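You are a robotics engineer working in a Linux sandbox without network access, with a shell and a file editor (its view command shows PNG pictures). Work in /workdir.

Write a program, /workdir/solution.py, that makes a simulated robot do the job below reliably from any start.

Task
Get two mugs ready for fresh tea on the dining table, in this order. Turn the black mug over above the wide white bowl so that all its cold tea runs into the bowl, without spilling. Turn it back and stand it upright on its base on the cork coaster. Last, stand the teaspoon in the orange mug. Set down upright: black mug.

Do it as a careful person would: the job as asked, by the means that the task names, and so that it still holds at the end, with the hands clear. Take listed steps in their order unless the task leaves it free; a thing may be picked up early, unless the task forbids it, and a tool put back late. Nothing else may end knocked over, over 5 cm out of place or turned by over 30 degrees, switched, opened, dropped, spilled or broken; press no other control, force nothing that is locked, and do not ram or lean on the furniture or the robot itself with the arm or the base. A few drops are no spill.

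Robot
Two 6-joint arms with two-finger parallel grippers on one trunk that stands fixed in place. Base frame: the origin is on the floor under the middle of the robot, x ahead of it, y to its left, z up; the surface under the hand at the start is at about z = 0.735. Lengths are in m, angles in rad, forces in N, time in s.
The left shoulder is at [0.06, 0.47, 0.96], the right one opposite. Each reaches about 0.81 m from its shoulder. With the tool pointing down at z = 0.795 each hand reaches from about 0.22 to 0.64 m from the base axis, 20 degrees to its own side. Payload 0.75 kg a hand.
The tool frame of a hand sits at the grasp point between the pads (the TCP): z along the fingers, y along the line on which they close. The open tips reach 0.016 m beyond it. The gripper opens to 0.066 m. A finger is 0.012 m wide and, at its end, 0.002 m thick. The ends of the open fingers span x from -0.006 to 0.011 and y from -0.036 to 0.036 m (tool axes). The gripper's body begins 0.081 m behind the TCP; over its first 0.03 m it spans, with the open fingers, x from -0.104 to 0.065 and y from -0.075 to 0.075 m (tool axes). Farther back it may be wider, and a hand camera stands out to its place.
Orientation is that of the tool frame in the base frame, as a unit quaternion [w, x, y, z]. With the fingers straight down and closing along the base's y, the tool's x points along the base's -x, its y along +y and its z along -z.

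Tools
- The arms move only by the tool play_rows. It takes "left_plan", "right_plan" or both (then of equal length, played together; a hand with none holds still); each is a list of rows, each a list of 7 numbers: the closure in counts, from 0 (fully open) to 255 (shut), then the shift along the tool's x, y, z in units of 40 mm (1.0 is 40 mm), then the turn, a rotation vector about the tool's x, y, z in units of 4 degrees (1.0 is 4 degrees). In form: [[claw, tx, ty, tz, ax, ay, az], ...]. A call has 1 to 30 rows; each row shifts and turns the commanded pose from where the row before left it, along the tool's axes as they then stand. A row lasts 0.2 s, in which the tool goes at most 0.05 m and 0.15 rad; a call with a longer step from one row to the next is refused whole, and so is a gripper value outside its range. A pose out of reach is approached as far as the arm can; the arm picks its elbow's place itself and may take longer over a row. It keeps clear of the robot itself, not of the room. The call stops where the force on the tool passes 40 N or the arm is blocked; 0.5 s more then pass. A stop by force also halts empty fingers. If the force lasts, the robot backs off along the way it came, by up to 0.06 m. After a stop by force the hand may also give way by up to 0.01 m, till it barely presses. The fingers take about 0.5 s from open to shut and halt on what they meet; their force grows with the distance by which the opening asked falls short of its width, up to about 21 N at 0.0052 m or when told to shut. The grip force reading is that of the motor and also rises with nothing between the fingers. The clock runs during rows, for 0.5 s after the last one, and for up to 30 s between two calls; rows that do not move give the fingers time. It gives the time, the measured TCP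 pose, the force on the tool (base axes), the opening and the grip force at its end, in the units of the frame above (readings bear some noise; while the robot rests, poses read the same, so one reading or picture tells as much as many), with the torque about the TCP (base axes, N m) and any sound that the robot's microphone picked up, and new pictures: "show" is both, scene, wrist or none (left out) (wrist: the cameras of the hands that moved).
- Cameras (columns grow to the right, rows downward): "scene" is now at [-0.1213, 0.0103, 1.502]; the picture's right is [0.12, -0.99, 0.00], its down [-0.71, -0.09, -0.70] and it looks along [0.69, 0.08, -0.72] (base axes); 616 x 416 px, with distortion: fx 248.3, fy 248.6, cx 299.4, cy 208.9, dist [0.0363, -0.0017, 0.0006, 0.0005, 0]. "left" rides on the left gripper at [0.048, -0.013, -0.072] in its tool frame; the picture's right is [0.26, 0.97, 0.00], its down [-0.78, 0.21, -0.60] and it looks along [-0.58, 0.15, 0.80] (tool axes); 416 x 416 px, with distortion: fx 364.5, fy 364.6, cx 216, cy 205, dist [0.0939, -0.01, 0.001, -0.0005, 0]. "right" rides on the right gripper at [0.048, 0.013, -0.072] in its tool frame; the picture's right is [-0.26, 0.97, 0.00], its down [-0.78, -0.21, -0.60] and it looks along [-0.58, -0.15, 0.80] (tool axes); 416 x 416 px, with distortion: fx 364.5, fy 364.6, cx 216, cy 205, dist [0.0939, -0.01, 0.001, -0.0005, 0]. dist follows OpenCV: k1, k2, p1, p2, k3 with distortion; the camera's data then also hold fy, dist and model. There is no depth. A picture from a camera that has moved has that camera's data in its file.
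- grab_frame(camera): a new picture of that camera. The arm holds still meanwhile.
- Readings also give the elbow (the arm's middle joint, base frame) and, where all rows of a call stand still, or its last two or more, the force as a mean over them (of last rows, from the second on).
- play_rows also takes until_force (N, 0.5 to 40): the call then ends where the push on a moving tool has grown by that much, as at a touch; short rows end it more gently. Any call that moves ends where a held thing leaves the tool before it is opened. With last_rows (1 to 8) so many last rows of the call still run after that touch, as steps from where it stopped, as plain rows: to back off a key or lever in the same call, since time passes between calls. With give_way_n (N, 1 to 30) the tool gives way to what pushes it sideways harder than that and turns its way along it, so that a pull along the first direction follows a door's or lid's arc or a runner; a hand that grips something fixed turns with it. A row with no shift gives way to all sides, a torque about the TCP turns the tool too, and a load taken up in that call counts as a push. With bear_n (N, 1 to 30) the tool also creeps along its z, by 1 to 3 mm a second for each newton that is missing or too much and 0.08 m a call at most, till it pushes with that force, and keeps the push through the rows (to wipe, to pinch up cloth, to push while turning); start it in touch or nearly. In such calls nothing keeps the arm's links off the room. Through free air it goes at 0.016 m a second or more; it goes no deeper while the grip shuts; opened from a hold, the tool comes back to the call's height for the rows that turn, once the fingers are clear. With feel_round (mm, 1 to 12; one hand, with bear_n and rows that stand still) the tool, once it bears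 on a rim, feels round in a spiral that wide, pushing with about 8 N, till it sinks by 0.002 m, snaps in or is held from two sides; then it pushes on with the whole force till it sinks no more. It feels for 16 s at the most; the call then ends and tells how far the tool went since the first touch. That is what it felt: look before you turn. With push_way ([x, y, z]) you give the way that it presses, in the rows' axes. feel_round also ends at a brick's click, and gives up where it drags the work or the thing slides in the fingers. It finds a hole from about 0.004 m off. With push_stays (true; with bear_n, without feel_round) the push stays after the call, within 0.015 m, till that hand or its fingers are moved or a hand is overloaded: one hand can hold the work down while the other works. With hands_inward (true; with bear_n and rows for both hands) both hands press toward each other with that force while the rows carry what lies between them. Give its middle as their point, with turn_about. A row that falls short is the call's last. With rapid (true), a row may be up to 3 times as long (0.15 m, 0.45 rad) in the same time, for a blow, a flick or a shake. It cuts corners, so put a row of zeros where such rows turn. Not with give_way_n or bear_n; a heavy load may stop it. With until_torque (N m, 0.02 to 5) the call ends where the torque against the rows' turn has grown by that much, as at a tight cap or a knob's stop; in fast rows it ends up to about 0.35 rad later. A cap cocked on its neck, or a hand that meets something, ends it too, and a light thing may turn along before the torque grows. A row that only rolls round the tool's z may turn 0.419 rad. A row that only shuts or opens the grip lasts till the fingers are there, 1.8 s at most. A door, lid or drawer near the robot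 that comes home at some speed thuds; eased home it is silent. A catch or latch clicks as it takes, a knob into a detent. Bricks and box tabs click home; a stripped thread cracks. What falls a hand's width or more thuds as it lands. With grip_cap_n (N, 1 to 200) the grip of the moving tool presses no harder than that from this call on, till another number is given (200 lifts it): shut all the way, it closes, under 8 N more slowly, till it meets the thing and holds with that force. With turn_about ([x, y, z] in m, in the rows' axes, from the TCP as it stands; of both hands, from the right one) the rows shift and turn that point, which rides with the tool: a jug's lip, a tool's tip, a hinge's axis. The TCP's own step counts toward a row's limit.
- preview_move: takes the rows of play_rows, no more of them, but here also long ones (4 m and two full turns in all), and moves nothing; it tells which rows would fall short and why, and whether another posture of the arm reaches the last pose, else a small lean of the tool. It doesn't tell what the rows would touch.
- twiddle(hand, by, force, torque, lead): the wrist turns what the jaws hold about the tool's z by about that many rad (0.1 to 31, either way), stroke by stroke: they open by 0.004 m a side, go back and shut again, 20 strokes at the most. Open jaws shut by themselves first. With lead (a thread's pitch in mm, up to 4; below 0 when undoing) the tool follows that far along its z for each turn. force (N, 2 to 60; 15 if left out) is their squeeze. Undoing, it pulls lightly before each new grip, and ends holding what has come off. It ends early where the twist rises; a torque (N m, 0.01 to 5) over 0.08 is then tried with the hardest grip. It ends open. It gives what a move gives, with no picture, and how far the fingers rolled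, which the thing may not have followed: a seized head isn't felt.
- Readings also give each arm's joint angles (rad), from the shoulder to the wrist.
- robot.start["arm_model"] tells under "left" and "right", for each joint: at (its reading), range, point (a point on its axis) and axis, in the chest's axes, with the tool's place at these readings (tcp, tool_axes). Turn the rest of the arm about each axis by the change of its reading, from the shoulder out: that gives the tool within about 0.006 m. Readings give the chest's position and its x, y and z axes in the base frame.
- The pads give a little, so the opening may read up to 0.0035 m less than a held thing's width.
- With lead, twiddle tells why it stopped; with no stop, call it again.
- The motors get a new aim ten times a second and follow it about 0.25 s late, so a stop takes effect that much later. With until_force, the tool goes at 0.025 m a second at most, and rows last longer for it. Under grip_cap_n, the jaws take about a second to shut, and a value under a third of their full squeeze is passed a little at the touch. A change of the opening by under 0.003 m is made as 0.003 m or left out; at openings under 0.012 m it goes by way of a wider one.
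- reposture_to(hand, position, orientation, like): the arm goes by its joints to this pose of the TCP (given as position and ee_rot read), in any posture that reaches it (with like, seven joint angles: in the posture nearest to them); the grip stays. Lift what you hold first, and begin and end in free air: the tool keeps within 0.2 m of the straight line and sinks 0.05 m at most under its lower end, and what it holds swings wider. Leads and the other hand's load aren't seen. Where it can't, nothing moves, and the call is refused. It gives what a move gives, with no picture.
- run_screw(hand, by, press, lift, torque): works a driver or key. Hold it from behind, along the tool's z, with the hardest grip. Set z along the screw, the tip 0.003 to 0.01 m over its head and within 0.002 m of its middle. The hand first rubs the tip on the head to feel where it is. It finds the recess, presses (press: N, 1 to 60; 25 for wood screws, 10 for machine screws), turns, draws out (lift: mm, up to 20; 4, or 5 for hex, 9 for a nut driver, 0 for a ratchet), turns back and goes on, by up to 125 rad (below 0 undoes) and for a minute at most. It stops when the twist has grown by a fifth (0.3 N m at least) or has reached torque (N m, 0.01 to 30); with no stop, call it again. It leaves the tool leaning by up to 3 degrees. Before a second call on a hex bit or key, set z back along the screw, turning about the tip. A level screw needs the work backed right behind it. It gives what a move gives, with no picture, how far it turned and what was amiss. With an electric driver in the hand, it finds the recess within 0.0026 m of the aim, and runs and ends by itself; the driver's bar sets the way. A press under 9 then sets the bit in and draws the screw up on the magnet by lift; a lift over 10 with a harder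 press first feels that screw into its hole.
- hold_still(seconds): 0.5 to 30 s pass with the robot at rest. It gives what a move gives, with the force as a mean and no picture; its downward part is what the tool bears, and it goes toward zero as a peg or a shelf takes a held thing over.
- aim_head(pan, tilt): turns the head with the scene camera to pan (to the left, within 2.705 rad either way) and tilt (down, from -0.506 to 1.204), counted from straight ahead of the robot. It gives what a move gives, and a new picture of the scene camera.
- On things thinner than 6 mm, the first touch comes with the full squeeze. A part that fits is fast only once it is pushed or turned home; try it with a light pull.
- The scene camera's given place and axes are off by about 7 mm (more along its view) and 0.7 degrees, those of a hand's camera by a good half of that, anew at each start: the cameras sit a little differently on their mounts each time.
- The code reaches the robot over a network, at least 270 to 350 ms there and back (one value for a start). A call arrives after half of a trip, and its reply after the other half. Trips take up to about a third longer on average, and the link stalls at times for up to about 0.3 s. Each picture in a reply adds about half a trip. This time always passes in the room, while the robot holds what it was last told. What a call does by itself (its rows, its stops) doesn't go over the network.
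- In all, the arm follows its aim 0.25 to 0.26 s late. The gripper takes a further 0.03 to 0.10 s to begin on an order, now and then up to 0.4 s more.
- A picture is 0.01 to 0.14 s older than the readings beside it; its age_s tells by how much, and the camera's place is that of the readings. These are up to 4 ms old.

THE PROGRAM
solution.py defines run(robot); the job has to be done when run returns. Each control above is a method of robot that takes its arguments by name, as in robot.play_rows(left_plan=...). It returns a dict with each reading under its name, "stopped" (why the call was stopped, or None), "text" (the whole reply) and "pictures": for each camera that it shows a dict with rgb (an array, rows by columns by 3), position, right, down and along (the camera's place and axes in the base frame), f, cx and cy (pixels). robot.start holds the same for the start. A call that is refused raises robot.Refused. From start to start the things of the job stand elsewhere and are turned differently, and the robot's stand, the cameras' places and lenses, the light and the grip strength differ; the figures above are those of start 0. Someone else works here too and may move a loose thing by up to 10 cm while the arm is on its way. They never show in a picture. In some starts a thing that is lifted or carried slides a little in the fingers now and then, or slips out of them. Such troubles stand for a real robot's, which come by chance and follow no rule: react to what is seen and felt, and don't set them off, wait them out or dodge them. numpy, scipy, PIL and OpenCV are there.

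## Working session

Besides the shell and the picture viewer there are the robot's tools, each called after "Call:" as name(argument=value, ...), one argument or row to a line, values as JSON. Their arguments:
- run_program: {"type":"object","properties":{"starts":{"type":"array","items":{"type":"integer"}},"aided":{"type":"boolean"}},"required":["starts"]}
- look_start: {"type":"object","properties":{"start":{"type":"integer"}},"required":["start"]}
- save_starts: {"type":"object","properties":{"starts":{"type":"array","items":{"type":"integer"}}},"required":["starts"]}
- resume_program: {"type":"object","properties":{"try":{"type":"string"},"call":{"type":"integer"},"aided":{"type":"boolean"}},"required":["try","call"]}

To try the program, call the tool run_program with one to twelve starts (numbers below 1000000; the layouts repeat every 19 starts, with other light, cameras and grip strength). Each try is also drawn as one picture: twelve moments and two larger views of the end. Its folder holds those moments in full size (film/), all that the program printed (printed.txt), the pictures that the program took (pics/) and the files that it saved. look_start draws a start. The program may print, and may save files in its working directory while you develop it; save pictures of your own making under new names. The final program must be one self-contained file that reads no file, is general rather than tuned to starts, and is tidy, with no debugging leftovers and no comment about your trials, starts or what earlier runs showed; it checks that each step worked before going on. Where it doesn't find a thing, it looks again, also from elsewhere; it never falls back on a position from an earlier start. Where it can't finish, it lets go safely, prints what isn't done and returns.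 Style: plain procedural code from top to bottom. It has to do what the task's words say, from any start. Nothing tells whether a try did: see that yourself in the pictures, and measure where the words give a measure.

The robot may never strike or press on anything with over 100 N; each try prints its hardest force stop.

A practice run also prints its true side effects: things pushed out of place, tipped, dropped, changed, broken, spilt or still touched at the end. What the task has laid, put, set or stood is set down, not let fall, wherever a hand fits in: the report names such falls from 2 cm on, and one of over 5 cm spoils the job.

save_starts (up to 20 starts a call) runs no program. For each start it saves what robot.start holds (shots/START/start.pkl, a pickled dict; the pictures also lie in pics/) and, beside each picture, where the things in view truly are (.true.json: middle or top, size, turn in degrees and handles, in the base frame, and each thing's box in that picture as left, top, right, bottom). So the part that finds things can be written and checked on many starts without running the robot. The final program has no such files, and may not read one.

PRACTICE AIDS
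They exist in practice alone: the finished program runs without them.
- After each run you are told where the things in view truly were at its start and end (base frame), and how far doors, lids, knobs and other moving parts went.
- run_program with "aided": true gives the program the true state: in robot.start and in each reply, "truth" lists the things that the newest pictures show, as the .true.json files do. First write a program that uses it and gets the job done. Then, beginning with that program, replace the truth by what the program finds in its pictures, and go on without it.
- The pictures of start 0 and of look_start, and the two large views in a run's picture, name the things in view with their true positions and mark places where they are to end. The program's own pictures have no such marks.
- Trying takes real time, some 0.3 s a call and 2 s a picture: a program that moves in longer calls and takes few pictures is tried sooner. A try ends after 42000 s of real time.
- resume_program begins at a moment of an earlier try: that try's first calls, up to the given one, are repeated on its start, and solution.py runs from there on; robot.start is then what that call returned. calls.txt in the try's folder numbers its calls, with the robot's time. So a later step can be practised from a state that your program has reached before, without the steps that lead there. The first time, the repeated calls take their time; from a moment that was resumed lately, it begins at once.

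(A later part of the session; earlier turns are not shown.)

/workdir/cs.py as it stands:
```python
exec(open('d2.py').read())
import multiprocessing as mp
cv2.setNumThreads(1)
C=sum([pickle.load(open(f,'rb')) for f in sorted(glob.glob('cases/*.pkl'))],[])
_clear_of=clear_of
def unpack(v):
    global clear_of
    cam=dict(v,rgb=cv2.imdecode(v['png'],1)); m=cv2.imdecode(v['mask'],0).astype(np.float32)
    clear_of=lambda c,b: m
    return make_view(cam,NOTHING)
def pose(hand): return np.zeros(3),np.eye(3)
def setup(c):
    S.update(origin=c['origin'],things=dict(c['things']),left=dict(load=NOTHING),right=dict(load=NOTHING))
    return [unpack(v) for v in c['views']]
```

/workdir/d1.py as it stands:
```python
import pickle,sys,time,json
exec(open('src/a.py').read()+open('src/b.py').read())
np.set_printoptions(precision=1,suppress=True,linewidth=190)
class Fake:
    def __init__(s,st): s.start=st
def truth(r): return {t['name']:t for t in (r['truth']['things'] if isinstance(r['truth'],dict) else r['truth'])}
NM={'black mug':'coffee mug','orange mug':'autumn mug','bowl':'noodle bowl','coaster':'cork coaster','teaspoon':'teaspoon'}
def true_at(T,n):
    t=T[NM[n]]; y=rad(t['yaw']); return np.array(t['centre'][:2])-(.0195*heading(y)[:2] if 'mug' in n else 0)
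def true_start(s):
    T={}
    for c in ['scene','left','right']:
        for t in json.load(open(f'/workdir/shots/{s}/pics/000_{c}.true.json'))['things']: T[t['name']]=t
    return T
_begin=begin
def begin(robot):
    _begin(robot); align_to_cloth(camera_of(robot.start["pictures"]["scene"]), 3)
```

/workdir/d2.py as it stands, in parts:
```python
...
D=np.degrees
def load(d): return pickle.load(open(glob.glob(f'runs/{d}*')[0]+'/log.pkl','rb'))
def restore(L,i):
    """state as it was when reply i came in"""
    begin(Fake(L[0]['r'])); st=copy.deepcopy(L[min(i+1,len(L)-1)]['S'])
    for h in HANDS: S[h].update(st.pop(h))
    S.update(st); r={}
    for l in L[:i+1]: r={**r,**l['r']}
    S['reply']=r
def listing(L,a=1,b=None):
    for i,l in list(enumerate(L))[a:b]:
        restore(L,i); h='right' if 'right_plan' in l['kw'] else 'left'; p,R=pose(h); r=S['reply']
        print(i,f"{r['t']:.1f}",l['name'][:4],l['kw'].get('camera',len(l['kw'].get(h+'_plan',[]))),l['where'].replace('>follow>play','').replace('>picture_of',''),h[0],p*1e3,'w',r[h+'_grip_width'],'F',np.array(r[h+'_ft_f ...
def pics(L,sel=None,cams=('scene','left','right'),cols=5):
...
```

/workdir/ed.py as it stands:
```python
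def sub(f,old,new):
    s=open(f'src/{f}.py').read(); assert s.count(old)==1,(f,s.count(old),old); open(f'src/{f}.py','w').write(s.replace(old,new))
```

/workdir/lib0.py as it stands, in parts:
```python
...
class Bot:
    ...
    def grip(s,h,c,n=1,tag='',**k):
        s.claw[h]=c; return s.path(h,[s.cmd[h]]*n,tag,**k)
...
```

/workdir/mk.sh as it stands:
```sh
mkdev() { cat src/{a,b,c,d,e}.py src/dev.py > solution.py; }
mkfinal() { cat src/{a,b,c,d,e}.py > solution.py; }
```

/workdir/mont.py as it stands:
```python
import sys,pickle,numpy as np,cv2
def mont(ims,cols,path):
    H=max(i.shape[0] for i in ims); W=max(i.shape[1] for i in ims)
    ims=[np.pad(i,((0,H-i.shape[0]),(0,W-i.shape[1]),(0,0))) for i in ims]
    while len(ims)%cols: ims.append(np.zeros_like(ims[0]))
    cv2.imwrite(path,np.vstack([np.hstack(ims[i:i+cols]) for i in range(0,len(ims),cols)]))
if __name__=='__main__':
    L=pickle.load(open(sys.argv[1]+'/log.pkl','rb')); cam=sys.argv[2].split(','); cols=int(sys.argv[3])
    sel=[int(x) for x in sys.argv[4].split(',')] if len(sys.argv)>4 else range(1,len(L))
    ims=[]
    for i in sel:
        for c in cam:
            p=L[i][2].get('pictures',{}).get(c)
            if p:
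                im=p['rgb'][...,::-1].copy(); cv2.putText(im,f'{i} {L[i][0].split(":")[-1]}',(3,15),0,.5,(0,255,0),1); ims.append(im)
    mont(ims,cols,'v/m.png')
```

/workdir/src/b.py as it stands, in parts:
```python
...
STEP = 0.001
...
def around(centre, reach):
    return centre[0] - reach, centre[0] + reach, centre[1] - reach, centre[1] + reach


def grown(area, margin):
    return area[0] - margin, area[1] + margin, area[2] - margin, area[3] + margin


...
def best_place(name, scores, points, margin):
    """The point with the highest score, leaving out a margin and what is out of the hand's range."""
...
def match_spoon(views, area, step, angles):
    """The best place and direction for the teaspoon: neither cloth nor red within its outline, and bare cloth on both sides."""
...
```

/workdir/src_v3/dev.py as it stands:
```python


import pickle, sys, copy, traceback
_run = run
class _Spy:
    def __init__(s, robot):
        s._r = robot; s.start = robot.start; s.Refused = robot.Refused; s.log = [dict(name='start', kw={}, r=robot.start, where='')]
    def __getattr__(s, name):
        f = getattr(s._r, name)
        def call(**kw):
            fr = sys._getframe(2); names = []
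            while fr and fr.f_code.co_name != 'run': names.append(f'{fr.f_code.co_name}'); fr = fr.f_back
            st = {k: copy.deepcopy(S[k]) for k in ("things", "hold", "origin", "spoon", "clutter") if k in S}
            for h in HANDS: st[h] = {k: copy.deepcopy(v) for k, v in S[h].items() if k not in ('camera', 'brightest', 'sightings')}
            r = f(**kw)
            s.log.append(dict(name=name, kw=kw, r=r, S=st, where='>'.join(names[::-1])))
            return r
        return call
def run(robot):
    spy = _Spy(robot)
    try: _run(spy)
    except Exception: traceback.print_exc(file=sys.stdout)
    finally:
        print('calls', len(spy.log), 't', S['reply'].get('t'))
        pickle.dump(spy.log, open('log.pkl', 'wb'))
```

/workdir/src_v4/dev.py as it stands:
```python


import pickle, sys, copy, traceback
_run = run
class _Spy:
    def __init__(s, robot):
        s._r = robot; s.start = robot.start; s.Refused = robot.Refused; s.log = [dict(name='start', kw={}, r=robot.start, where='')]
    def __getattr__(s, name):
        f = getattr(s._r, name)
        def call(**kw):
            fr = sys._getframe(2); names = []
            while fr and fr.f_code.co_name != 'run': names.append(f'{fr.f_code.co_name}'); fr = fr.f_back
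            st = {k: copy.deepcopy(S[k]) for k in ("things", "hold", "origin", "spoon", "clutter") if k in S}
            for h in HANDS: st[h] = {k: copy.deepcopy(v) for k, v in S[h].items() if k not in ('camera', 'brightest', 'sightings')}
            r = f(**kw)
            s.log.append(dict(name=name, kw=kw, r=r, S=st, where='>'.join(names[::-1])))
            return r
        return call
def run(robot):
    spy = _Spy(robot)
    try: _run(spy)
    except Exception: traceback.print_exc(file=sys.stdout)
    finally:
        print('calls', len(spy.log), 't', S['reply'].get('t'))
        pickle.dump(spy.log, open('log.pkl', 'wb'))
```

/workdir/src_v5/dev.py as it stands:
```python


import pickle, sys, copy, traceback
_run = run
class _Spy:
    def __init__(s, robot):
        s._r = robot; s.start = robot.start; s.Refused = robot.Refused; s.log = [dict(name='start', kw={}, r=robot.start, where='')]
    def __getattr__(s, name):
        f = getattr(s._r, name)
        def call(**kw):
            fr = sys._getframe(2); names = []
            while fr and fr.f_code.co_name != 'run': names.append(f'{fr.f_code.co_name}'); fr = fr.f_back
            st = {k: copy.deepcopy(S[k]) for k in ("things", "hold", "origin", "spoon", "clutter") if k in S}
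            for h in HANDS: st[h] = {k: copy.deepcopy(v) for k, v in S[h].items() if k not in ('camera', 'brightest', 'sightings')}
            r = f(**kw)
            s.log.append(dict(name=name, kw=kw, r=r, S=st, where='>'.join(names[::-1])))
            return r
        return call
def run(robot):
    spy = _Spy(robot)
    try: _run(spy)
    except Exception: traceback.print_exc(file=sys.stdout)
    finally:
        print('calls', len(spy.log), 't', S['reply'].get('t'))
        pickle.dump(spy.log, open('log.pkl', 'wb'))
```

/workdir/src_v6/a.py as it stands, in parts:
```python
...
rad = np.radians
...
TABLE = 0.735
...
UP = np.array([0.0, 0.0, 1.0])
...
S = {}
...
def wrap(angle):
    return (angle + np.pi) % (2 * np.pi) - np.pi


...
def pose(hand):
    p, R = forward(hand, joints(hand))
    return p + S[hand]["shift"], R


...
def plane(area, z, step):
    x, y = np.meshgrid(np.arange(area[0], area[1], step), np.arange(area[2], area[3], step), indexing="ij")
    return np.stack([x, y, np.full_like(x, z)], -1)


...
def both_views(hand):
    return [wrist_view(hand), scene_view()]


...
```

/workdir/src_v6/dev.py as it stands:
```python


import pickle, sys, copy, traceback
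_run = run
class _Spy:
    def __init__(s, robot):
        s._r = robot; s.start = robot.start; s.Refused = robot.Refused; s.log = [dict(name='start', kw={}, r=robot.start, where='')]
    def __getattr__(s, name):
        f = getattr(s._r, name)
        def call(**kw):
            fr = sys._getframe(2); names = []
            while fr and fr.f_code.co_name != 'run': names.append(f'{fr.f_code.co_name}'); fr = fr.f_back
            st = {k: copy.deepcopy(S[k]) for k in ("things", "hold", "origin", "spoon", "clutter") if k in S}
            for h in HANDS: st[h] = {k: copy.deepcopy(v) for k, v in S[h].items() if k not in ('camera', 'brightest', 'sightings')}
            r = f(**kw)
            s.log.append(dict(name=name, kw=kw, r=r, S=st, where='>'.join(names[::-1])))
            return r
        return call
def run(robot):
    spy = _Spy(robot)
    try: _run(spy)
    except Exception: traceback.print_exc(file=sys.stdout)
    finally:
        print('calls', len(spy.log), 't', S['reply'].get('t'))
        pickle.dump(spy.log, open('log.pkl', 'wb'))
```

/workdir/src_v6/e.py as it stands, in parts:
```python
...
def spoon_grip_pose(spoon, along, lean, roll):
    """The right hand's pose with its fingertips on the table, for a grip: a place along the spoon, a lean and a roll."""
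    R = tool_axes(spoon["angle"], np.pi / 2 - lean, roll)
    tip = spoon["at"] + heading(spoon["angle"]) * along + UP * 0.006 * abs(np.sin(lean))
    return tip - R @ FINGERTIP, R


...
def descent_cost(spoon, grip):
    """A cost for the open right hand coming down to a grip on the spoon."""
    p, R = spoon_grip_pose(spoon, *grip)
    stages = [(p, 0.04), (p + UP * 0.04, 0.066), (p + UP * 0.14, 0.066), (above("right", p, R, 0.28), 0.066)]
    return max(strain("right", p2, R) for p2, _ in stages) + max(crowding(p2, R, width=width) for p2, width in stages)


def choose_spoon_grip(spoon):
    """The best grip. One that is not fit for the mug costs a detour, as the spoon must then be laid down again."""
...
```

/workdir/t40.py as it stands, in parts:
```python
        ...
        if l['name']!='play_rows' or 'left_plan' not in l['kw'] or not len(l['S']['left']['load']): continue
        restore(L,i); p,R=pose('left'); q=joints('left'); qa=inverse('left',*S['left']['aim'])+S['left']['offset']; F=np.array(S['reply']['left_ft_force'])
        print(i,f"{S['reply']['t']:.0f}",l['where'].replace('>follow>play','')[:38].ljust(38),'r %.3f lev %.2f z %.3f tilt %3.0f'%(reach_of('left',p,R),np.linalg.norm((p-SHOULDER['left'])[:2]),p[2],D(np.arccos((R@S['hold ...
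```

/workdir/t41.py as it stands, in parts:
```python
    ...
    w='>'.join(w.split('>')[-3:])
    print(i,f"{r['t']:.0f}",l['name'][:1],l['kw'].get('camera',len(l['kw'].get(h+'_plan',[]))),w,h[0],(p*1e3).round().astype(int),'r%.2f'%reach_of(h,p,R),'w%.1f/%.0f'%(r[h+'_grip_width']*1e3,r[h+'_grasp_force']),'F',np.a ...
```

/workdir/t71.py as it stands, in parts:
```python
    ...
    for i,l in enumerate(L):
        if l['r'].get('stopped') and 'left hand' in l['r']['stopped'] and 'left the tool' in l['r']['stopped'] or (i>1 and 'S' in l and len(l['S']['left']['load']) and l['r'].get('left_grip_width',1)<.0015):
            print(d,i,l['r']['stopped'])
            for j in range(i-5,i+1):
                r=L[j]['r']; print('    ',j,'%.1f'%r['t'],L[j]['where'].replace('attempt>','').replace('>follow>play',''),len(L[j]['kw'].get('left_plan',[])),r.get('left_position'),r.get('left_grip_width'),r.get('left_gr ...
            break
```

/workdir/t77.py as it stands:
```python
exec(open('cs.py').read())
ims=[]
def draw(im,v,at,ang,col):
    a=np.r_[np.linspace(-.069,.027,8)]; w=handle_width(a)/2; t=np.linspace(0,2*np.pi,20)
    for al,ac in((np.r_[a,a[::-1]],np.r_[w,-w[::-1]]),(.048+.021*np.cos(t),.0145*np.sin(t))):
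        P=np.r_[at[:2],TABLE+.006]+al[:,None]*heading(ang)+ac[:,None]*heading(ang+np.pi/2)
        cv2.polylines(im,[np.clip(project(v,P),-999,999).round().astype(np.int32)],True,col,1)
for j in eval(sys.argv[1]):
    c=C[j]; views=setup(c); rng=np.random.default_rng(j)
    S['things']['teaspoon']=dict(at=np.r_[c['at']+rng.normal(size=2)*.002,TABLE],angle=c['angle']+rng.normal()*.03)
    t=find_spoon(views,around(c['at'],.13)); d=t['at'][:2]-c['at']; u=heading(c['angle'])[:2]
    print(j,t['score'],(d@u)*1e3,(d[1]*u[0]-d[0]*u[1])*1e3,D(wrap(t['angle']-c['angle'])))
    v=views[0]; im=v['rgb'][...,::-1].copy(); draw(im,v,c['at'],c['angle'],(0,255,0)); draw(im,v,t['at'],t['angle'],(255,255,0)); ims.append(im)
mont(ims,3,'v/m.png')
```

View /workdir/v/m.png

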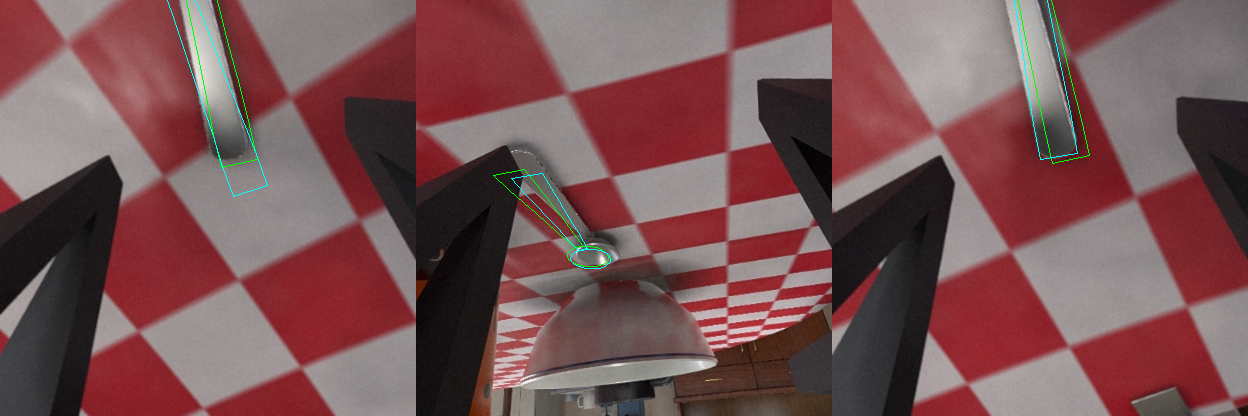

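```bash
cd /workdir; python - <<'E'
from ed import sub
sub('b','''def match_spoon(views, area, step, angles):
    """The best place and direction for the teaspoon: neither cloth nor red within its outline, and bare cloth on both sides."""
    margin, height = round(0.08 / step), 0.007
    table = plane(grown(area, margin * step), TABLE, step)
    points = table + UP * height
''','''def match_spoon(views, area, step, angles, trust=0.0):
    """The best place and direction for the teaspoon: neither cloth nor red within its outline, and bare cloth on both sides.

    The trust is added to the score in the middle of the area, and fades around it.
    """
    margin, height = round(0.08 / step), 0.007
    table = plane(grown(area, margin * step), TABLE, step)
    points = table + UP * height
    bonus = trust * (1 - ((table - table.mean((0, 1))) ** 2).sum(-1) / 0.018 ** 2)
''')
sub('b','''        places.append(dict(best_place("teaspoon", cv2.filter2D(steel, -1, inside) - 1.3 * beside, table, margin), angle=angle))
''','''        scores = cv2.filter2D(steel, -1, inside) - 1.3 * beside + bonus
        places.append(dict(best_place("teaspoon", scores, table, margin), angle=angle))
''')
sub('b','''    guesses = [(match_spoon(views, area, 0.002, rad(np.arange(0, 360, 6))), 0)]
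    if "teaspoon" in S["things"]:
        guesses.append((S["things"]["teaspoon"], 0.15))
    places = []
    for guess, trust in guesses:
        place = match_spoon(views, around(guess["at"], 0.012), STEP, guess["angle"] + rad(np.arange(-6, 6.1)))
        places.append(dict(place, score=place["score"] + trust))
    return max(places, key=lambda place: place["score"])
''','''    guesses = [(match_spoon(views, area, 0.002, rad(np.arange(0, 360, 6))), 0.0), (S["things"].get("teaspoon"), 0.16)]
    places = [match_spoon(views, around(guess["at"], 0.012), STEP, guess["angle"] + rad(np.arange(-6, 6.1)), trust)
              for guess, trust in guesses if guess]
    return max(places, key=lambda place: place["score"])
''')
sub('e','''    """The best grip. One that is not fit for the mug costs a detour, as the spoon must then be laid down again."""
''','''    """The best grip. One that is not fit for the mug costs a detour, and one that failed at this place costs more."""
    failed = [grip for at, grip in S["tried"] if np.linalg.norm(at - spoon["at"]) < 0.02]
''')
sub('e','''    return min(options, key=lambda grip: descent_cost(spoon, grip) + (grip[1] / rad(30)) ** 4 + onward.get(grip, detour))
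''','''    costs = [descent_cost(spoon, grip) + (grip[1] / rad(30)) ** 4 + onward.get(grip, detour) + failed.count(grip) for grip in options]
    return options[np.argmin(costs)]
''')
sub('e','''        grip = choose_spoon_grip(spoon)
        p, R = spoon_grip_pose(spoon, *grip)
        rise''','''        grip = choose_spoon_grip(spoon)
        S["tried"].append((spoon["at"], grip))
        p, R = spoon_grip_pose(spoon, *grip)
        rise''')
sub('e','''both_views("right"), 0.008, rad(10)):''','''both_views("right"), 0.012, rad(10)):''')
sub('e','''    held = S["spoon"] = dict(''','''    S["tried"].clear()
    held = S["spoon"] = dict(''')
sub('a','things={})','things={}, tried=[])')
E
python t77.py "[387,239,380,215,232,203,186]"; . ./mk.sh; mkdev
```

```text
387 0.26849525487704284 -3.670590698698086 7.08375734322437 6.6391458515888315
239 0.17629030373364596 5.34200911022916 2.555364498923504 -2.7835795139291744
380 0.3342347919204974 2.003747565449702 -0.033621802258339904 -3.583612852949973
215 0.30041272978721 1.703970088938093 -5.606359254166892 -4.328174106514223
232 0.3463735252913207 0.8867274552768553 -0.47725521939963084 -0.4044102941492061
203 0.3694656289360153 2.7035743824402014 1.7448228313156335 1.6203489690137456
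186 0.3258201949463365 2.5489890571851443 5.435919139707096 8.639200112028718
```

Call:
run_program(
  starts=[2000,2001,2006,3100,3101,3102,3103,3104],
  aided=true,
)

```text
start 2000: the program ran to its end; ended at 246 s after 122 calls; force stops 0; side effects: none; picture: runs/024_start2000/film.png
truly, at the start (base frame, m): coffee mug middle [0.349, 0.066, 0.781], turned 157.0 degrees; noodle bowl middle [0.593, 0.056, 0.773], turned 176.0 degrees; cork coaster middle [0.485, 0.294, 0.738], turned -132.0 degrees; teaspoon middle [0.443, -0.298, 0.74], turned 163.0 degrees; autumn mug middle [0.625, -0.234, 0.788], turned -170.0 degrees; oilcloth clip middle [0.282, -0.38, 0.723], turned 90.0 degrees
truly, at the end (base frame, m): coffee mug middle [0.467, 0.286, 0.787], turned -168.0 degrees; noodle bowl middle [0.593, 0.056, 0.773], turned 176.0 degrees; cork coaster middle [0.487, 0.294, 0.738], turned -132.0 degrees; teaspoon middle [0.653, -0.232, 0.799], turned 87.0 degrees; autumn mug middle [0.625, -0.234, 0.788], turned -170.0 degrees; plastic tub middle [0.495, -0.51, 0.805], turned 90.0 degrees; oilcloth clip middle [0.282, -0.38, 0.723], turned 90.0 degrees; plastic box lid middle [0.675, -0.425, 0.988], turned 130.0 degrees
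Trouble: the teaspoon is out of sight
The job is done.
calls 123 t 245.7

start 2001: the program ran to its end; ended at 441 s after 264 calls; force stops 0; side effects: mug tipped; spilled 38 ml or g; mug was dropped, not set down; something was spilt; picture: runs/024_start2001/film.png
truly, at the start (base frame, m): coffee mug middle [0.415, 0.151, 0.781], turned 43.0 degrees; noodle bowl middle [0.448, -0.071, 0.773], turned -88.0 degrees; cork coaster middle [0.565, 0.315, 0.738], turned -67.0 degrees; teaspoon middle [0.414, -0.41, 0.74], turned -40.0 degrees; autumn mug middle [0.515, -0.256, 0.788], turned 173.0 degrees
truly, at the end (base frame, m): coffee mug middle [0.507, 0.099, 0.765], turned 72.0 degrees; noodle bowl middle [0.448, -0.071, 0.773], turned -88.0 degrees; cork coaster middle [0.565, 0.315, 0.738], turned -67.0 degrees; teaspoon middle [0.414, -0.41, 0.74], turned -40.0 degrees; autumn mug middle [0.515, -0.256, 0.788], turned 173.0 degrees; oilcloth clip middle [0.282, -0.43, 0.723], turned 90.0 degrees; plastic tub middle [0.495, -0.56, 0.805], turned 90.0 degrees; plastic box lid middle [0.675, -0.475, 0.988], turned 130.0 degrees
Trouble: the left arm was stopped (stopped in row 5 (left hand): the held thing left the tool; the commanded pose is now the measured one)
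Trouble: the black mug was not found
Trouble: the black mug was not found
Trouble: the black mug was not found
Trouble: the black mug was not found
Trouble: the black mug is out of sight
Trouble: the black mug was not found
Trouble: the black mug is out of sight
Not done: empty the black mug into the bowl; stand the black mug on the coaster; stand the teaspoon in the orange mug
calls 265 t 440.5

start 2006: the program ran to its end; ended at 199 s after 99 calls; force stops 0; side effects: none; picture: runs/024_start2006/film.png
truly, at the start (base frame, m): coffee mug middle [0.399, 0.207, 0.781], turned -73.0 degrees; noodle bowl middle [0.412, 0.005, 0.773], turned 80.0 degrees; cork coaster middle [0.665, 0.261, 0.738], turned 25.0 degrees; teaspoon middle [0.395, -0.279, 0.74], turned 3.0 degrees; autumn mug middle [0.577, -0.236, 0.788], turned 24.0 degrees; plastic box lid middle [0.625, -0.425, 0.988], turned 130.0 degrees; oilcloth clip middle [0.232, -0.38, 0.723], turned 90.0 degrees
truly, at the end (base frame, m): coffee mug middle [0.67, 0.245, 0.787], turned -52.0 degrees; noodle bowl middle [0.412, 0.005, 0.773], turned 80.0 degrees; cork coaster middle [0.665, 0.261, 0.738], turned 24.0 degrees; teaspoon middle [0.572, -0.246, 0.8], turned 75.0 degrees; autumn mug middle [0.577, -0.236, 0.788], turned 24.0 degrees; plastic box lid middle [0.625, -0.425, 0.988], turned 130.0 degrees; plastic tub middle [0.445, -0.51, 0.805], turned 90.0 degrees; oilcloth clip middle [0.232, -0.38, 0.723], turned 90.0 degrees
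The job is done.
calls 100 t 198.6

start 3100: the program ran to its end; ended at 198 s after 103 calls; force stops 0; side effects: none; picture: runs/024_start3100/film.png
truly, at the start (base frame, m): coffee mug middle [0.298, 0.166, 0.781], turned -134.0 degrees; noodle bowl middle [0.479, -0.022, 0.773], turned -172.0 degrees; cork coaster middle [0.536, 0.163, 0.738], turned -156.0 degrees; teaspoon middle [0.359, -0.289, 0.74], turned -51.0 degrees; autumn mug middle [0.525, -0.226, 0.788], turned -102.0 degrees
truly, at the end (base frame, m): coffee mug middle [0.537, 0.141, 0.787], turned -74.0 degrees; noodle bowl middle [0.479, -0.022, 0.773], turned -172.0 degrees; cork coaster middle [0.536, 0.163, 0.738], turned -156.0 degrees; teaspoon middle [0.543, -0.214, 0.802], turned 74.0 degrees; autumn mug middle [0.525, -0.226, 0.788], turned -102.0 degrees; plastic box lid middle [0.625, -0.425, 0.988], turned 130.0 degrees; plastic tub middle [0.445, -0.51, 0.805], turned 90.0 degrees; oilcloth clip middle [0.232, -0.38, 0.723], turned 90.0 degrees
The job is done.
calls 104 t 197.5

start 3101: the program ran to its end; ended at 208 s after 107 calls; force stops 0; side effects: none; picture: runs/024_start3101/film.png
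truly, at the start (base frame, m): coffee mug middle [0.539, 0.254, 0.781], turned -24.0 degrees; noodle bowl middle [0.553, 0.013, 0.773], turned -9.0 degrees; cork coaster middle [0.586, 0.389, 0.738], turned 1.0 degrees; teaspoon middle [0.386, -0.123, 0.74], turned -162.0 degrees; autumn mug middle [0.618, -0.162, 0.788], turned 162.0 degrees; oilcloth clip middle [0.282, -0.33, 0.723], turned 90.0 degrees
truly, at the end (base frame, m): coffee mug middle [0.603, 0.387, 0.787], turned -1.0 degrees; noodle bowl middle [0.553, 0.013, 0.773], turned -9.0 degrees; cork coaster middle [0.586, 0.389, 0.738], turned 1.0 degrees; teaspoon middle [0.655, -0.168, 0.804], turned 86.0 degrees; autumn mug middle [0.618, -0.162, 0.788], turned 162.0 degrees; plastic tub middle [0.495, -0.46, 0.805], turned 90.0 degrees; oilcloth clip middle [0.282, -0.33, 0.723], turned 90.0 degrees
The job is done.
calls 108 t 207.8

start 3102: the program ran to its end; ended at 427 s after 225 calls; force stops 0; side effects: spilled 6 ml or g; something was spilt; picture: runs/024_start3102/film.png
truly, at the start (base frame, m): coffee mug middle [0.349, 0.066, 0.781], turned 157.0 degrees; noodle bowl middle [0.593, 0.056, 0.773], turned 176.0 degrees; cork coaster middle [0.485, 0.294, 0.738], turned -132.0 degrees; teaspoon middle [0.443, -0.298, 0.74], turned 163.0 degrees; autumn mug middle [0.625, -0.234, 0.788], turned -170.0 degrees; oilcloth clip middle [0.282, -0.38, 0.723], turned 90.0 degrees
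truly, at the end (base frame, m): coffee mug middle [0.496, 0.275, 0.787], turned -56.0 degrees; noodle bowl middle [0.594, 0.056, 0.773], turned 176.0 degrees; cork coaster middle [0.486, 0.294, 0.738], turned -132.0 degrees; teaspoon middle [0.66, -0.232, 0.803], turned 88.0 degrees; autumn mug middle [0.625, -0.234, 0.788], turned -170.0 degrees; plastic tub middle [0.495, -0.51, 0.805], turned 90.0 degrees; oilcloth clip middle [0.282, -0.38, 0.723], turned 90.0 degrees; plastic box lid middle [0.675, -0.425, 0.988], turned 130.0 degrees
Trouble: the left arm was stopped (stopped in row 4 (left hand): the held thing left the tool; the commanded pose is now the measured one)
Trouble: the left hand has no grip
Trouble: the left arm was stopped (stopped in row 1 (left hand): the held thing left the tool; the commanded pose is now the measured one)
Trouble: the right arm was stopped (stopped in row 5 (right hand): the held thing left the tool; the commanded pose is now the measured one)
The job is done.
calls 226 t 426.4

start 3103: the program ran to its end; ended at 190 s after 100 calls; force stops 0; side effects: none; picture: runs/024_start3103/film.png
truly, at the start (base frame, m): coffee mug middle [0.415, 0.151, 0.781], turned 43.0 degrees; noodle bowl middle [0.448, -0.071, 0.773], turned -88.0 degrees; cork coaster middle [0.565, 0.315, 0.738], turned -67.0 degrees; teaspoon middle [0.414, -0.41, 0.74], turned -40.0 degrees; autumn mug middle [0.515, -0.256, 0.788], turned 173.0 degrees; plastic box lid middle [0.675, -0.475, 0.988], turned 130.0 degrees; oilcloth clip middle [0.282, -0.43, 0.723], turned 90.0 degrees; plastic tub middle [0.495, -0.56, 0.805], turned 90.0 degrees
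truly, at the end (base frame, m): coffee mug middle [0.549, 0.325, 0.787], turned 122.0 degrees; noodle bowl middle [0.448, -0.071, 0.773], turned -88.0 degrees; cork coaster middle [0.565, 0.313, 0.738], turned -67.0 degrees; teaspoon middle [0.541, -0.261, 0.799], turned 70.0 degrees; autumn mug middle [0.515, -0.256, 0.788], turned 173.0 degrees; oilcloth clip middle [0.282, -0.43, 0.723], turned 90.0 degrees; plastic tub middle [0.495, -0.56, 0.805], turned 90.0 degrees; plastic box lid middle [0.675, -0.475, 0.988], turned 130.0 degrees
The job is done.
calls 101 t 189.5

start 3104: the program ran to its end; ended at 237 s after 128 calls; force stops 0; side effects: none; picture: runs/024_start3104/film.png
truly, at the start (base frame, m): coffee mug middle [0.311, 0.125, 0.781], turned 106.0 degrees; noodle bowl middle [0.498, 0.035, 0.773], turned 0.0 degrees; cork coaster middle [0.63, 0.262, 0.738], turned 176.0 degrees; teaspoon middle [0.353, -0.274, 0.74], turned -56.0 degrees; autumn mug middle [0.537, -0.208, 0.788], turned -164.0 degrees; oilcloth clip middle [0.232, -0.38, 0.723], turned 90.0 degrees
truly, at the end (base frame, m): coffee mug middle [0.61, 0.267, 0.787], turned 154.0 degrees; noodle bowl middle [0.498, 0.035, 0.773], turned 0.0 degrees; cork coaster middle [0.63, 0.262, 0.738], turned 176.0 degrees; teaspoon middle [0.566, -0.218, 0.804], turned 42.0 degrees; autumn mug middle [0.537, -0.208, 0.788], turned -164.0 degrees; plastic box lid middle [0.625, -0.425, 0.988], turned 130.0 degrees; plastic tub middle [0.445, -0.51, 0.805], turned 90.0 degrees; oilcloth clip middle [0.232, -0.38, 0.723], turned 90.0 degrees
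Trouble: the left arm was stopped (stopped in row 5 (left hand): the held thing left the tool; the commanded pose is now the measured one)
The job is done.
calls 129 t 236.7
```

```bash
cd /workdir; for r in 024_start2001 024_start3102 024_start3104; do echo == $r; python - $r <<'E'
exec(open('d2.py').read())
L=load(sys.argv[1]); show=set()
for i,l in enumerate(L):
    if i and l['where'].startswith('attempt>recover') and not L[i-1]['where'].startswith('attempt>recover') and len(L[i-1]['S']['left']['load']): show|=set(range(i-5,i+1))
for i in sorted(show):
    l=L[i]; restore(L,i); r=S['reply']; p,R=pose('left'); t=truth(l['r']).get('coffee mug') if l['r'].get('truth') else None
    print(i,'%.1f'%r['t'],'>'.join(l['where'].replace('>follow>play','').split('>')[-3:]),len(l['kw'].get('left_plan',[])),(p*1e3).round(),'w%.1f/%.0f'%(r['left_grip_width']*1e3,r['left_grasp_force']),np.round(r['left_ft_force']),(r['stopped'] or '')[8:20],*((np.array(t['centre'])*1e3,t['tilt']) if t else ()),l['r'].get('sound') or l['r'].get('sounds') or '')
E
done
```

```text
== 024_start2001
12 24.7 empty_mug>pick_up_mug>go_straight 5 [435. 132. 814.] w32.0/0 [ 3. -1.  6.]  [415. 151. 781.] 0 
13 26.4 pick_up_mug>set_claw>play 3 [434. 132. 813.] w6.5/33 [ 6. -1.  8.]  [416. 151. 781.] 1 
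14 28.3 empty_mug>pick_up_mug>go_straight 5 [434. 134. 853.] w6.5/33 [  1.   1. -13.]  [416. 153. 821.] 1 
15 30.8 watch>swing>turn_joints 0 [434. 134. 855.] w6.5/33 [  0.  -1. -12.]  [416. 152. 822.] 2 
16 33.7 carry>rise>go_straight 5 [434. 134. 943.] w0.0/26 [ 5. -3.  2.] in row 5 (le [507.  99. 765.] 89 
17 36.0 attempt>recover 0 [434. 134. 943.] w0.0/26 [ 4. -3.  1.]  [507.  99. 765.] 89 
== 024_start3102
12 26.0 empty_mug>pick_up_mug>go_straight 5 [409.  97. 815.] w32.0/0 [ 2. -4.  6.]  [349.  66. 781.] 0 
13 27.7 pick_up_mug>set_claw>play 3 [410.  97. 814.] w6.7/33 [ 2. -2.  8.]  [348.  69. 782.] 2 
14 29.5 empty_mug>pick_up_mug>go_straight 5 [410.  97. 857.] w4.8/33 [ -1.  -0. -12.]  [352.  63. 820.] 8 
15 32.8 watch>swing>turn_joints 0 [411.  97. 859.] w4.8/33 [  1.  -1. -13.]  [353.  63. 822.] 8 
16 35.6 carry>rise>go_straight 4 [411.  96. 942.] w0.0/26 [-2.  1.  0.] in row 4 (le [426.  84. 781.] 0 
17 38.0 attempt>recover 0 [411.  97. 942.] w0.0/26 [-0.  1.  0.]  [426.  84. 781.] 0 
35 72.6 empty_mug>pick_up_mug>go_straight 1 [433.  64. 857.] w32.0/0 [ 2. -3. -9.]  [426.  84. 781.] 0 
36 73.7 empty_mug>pick_up_mug>go_straight 1 [435.  64. 858.] w32.0/0 [-12.  14.   1.]  [426.  84. 781.] 0 
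37 75.8 empty_mug>pick_up_mug>go_straight 6 [434.  64. 811.] w32.0/0 [ 4. -4.  6.]  [426.  84. 781.] 0 
38 77.4 pick_up_mug>set_claw>play 3 [433.  64. 810.] w7.7/33 [-5.  5.  6.]  [423.  83. 782.] 2 
39 79.3 empty_mug>pick_up_mug>go_straight 5 [429.  63. 851.] w12.2/0 [  0.  -0. -10.]  [427.  65. 793.] 24 
40 81.6 attempt>recover 0 [431.  60. 864.] w0.0/26 [ 0. -0. -6.]  [458.  35. 781.] 0 
== 024_start3104
10 21.2 both_views>scene_view>picture_of 0 [355. 114. 864.] w66.0/0 [ 0. -2.  6.]  [311. 125. 781.] 0 
11 24.0 empty_mug>pick_up_mug>go_straight 1 [356. 117. 852.] w32.0/0 [ 0. -2.  6.]  [311. 125. 781.] 0 
12 25.8 empty_mug>pick_up_mug>go_straight 5 [355. 117. 815.] w32.0/0 [ 2. -1.  6.]  [311. 125. 781.] 0 
13 27.4 pick_up_mug>set_claw>play 3 [356. 117. 815.] w7.0/29 [3. 1. 8.]  [312. 127. 781.] 0 
14 29.7 empty_mug>pick_up_mug>go_straight 5 [358. 115. 862.] w0.0/22 [ 3. -4.  1.] in row 5 (le [319. 119. 781.] 0 
15 32.1 attempt>recover 0 [358. 116. 861.] w0.0/23 [ 3. -2.  2.]  [319. 119. 781.] 0 
```

```bash
cd /workdir; python - <<'E'
exec(open('d2.py').read())
for d in sorted(glob.glob('runs/024*')):
    L=load(d[5:]); print(d); 
    if '2001' in d: continue
    T0=truth(L[0]['r']); off=L[6]['S']['things']['bowl']['at'][:2]-true_at(T0,'bowl')
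    for i,l in enumerate(L[:-1]):
        if i and 'pick_up_spoon' in l['where'] and l['r'].get('pictures',{}).get('scene'):
            s=L[i+1]['S']['things'].get('teaspoon'); t=truth(l['r']).get('teaspoon'); restore(L,i)
            print('   ',i,'z%.2f'%pose('right')[0][2],(np.array(t['centre'][:2])*1e3).round() if t else None,*(('%.2f'%s['score'],((s['at'][:2]-off-t['centre'][:2])*1e3).round(),D(wrap(s['angle']-rad(t['yaw']+90))).round()) if s and t else ('NONE',)))
E
```

```text
runs/024_start2000
    65 z1.15 [ 443. -298.] 0.86 [-0. -2.] 2.0
    70 z0.89 [ 443. -298.] 0.88 [ 1. -2.] 2.0
    73 z0.79 [ 389. -358.] NONE
    86 z1.15 [ 389. -358.] 0.67 [-0. -2.] 1.0
    91 z0.89 [ 389. -358.] 0.89 [ 1. -2.] 1.0
    94 z0.79 [ 389. -358.] 0.65 [ 2. -2.] 0.0
runs/024_start2001
runs/024_start2006
    63 z1.15 [ 395. -279.] 0.84 [ 0. -0.] -3.0
    68 z0.89 [ 395. -279.] 0.97 [0. 3.] -2.0
    71 z0.79 [ 395. -279.] 0.84 [1. 1.] -1.0
runs/024_start3100
    68 z1.15 [ 359. -289.] 0.85 [7. 3.] -2.0
    73 z0.89 [ 359. -289.] 0.96 [7. 2.] -2.0
    76 z0.79 [ 359. -289.] 0.87 [7. 2.] -1.0
runs/024_start3101
    66 z1.15 [ 386. -123.] 0.85 [ 1. -0.] 2.0
    71 z0.89 [ 386. -123.] 0.90 [2. 2.] 2.0
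    74 z0.79 [ 386. -123.] 0.82 [4. 1.] -1.0
runs/024_start3102
    115 z1.15 [ 443. -298.] 0.82 [-1. -3.] 2.0
    120 z0.89 [ 443. -298.] 0.86 [ 0. -3.] 2.0
    123 z0.79 [ 526. -259.] 0.38 [-2. -1.] 2.0
    130 z0.89 [ 526. -259.] 0.86 [-2. -1.] 2.0
    134 z0.79 [ 526. -259.] 0.50 [-1. -1.] 1.0
    156 z1.15 [ 523. -263.] 0.79 [-1. -2.] -0.0
    161 z0.89 [ 523. -263.] 0.80 [-1. -2.] 1.0
    164 z0.79 [ 523. -263.] 0.47 [ 0. -4.] -1.0
    188 z1.15 [ 433. -276.] 0.88 [-2. -2.] -0.0
    193 z0.89 [ 433. -276.] 0.88 [-0. -2.] 1.0
    197 z0.79 [ 433. -276.] 0.70 [-0. -2.] -2.0
runs/024_start3103
    66 z1.16 [ 414. -410.] 0.77 [-1.  6.] -2.0
    71 z0.89 [ 414. -410.] 0.81 [-2.  2.] -2.0
    74 z0.79 [ 414. -410.] 0.73 [-5.  1.] 0.0
runs/024_start3104
    85 z1.15 [ 353. -274.] 0.89 [1. 3.] -3.0
    90 z0.89 [ 353. -274.] 0.97 [2. 3.] -2.0
    93 z0.79 [ 319. -208.] 0.70 [1. 1.] -1.0
    99 z0.89 [ 319. -208.] 0.95 [2. 2.] -1.0
    102 z0.79 [ 319. -208.] 0.94 [0. 0.] -1.0
```

```bash
cd /workdir; python - <<'E'
exec(open('d2.py').read())
L=load('024_start3102')
sel=[i for i,l in enumerate(L) if l['r'].get('pictures') and 8<=i<=100 and ('scene' not in l['r']['pictures'] or 'search' in l['where'])]
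print(sel); pics(L,sel[:12],cols=4)
im=cv2.imread('v/m.png'); cv2.imwrite('v/m.png',cv2.resize(im,None,fx=.8,fy=.8,interpolation=cv2.INTER_AREA))
E
```

```text
[9, 25, 28, 31, 51, 54, 57, 67, 70, 82, 87, 91]
```

View /workdir/v/m.png

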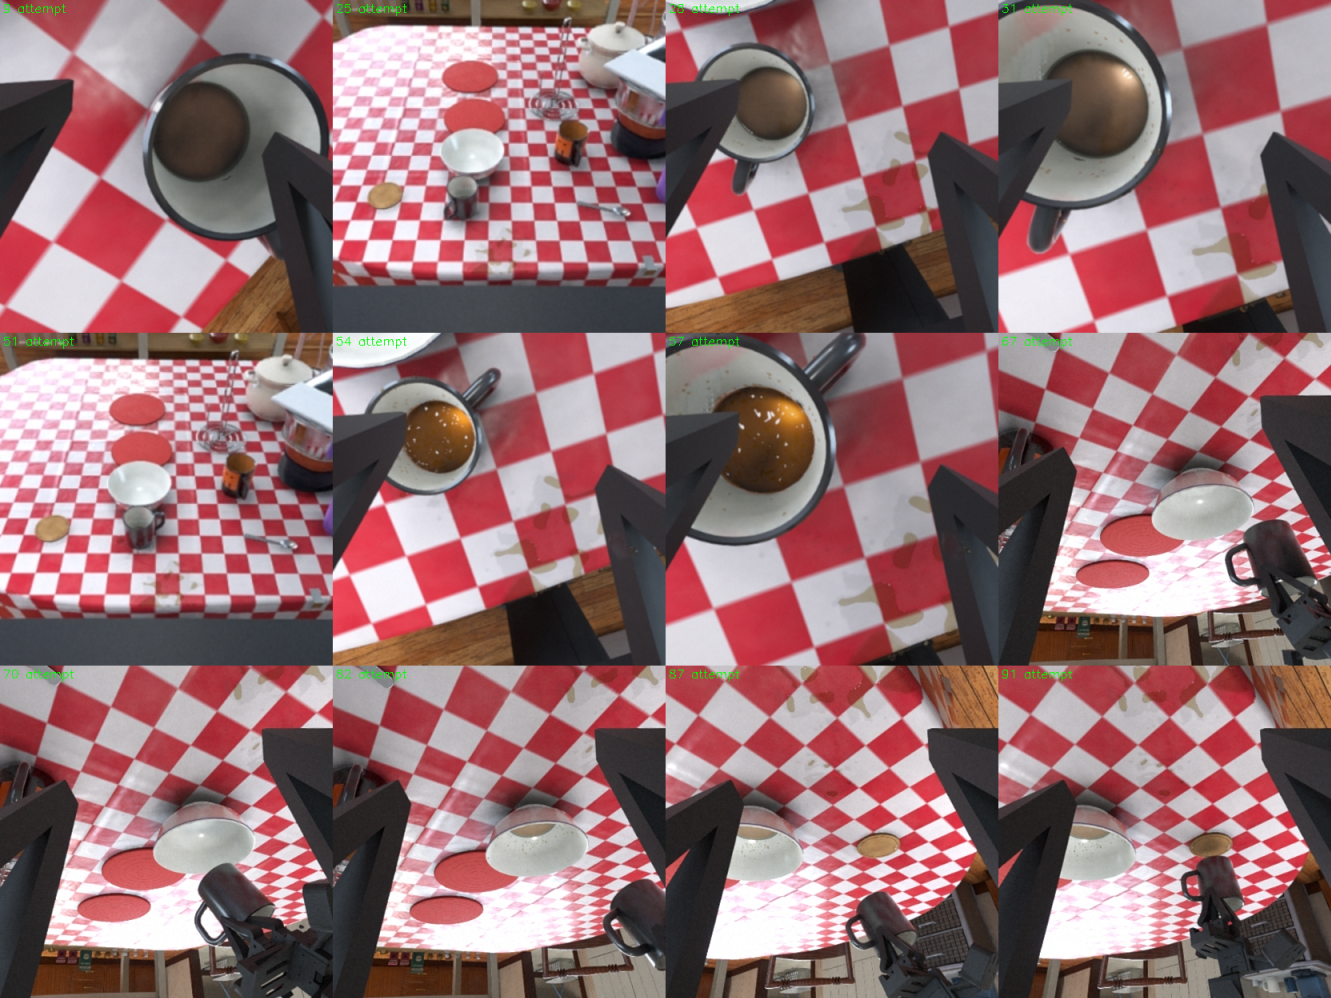

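```bash
cd /workdir; . ./mk.sh; mkfinal; cp solution.py final_v2.py; cp -r src src_v7; python -c "import solution"; python -m pyflakes solution.py 2>/dev/null; wc -l solution.py; awk 'length>140' solution.py | wc -l; grep -n "truth\|pickle\|open(" solution.py
```

```text
1338 solution.py
3
```

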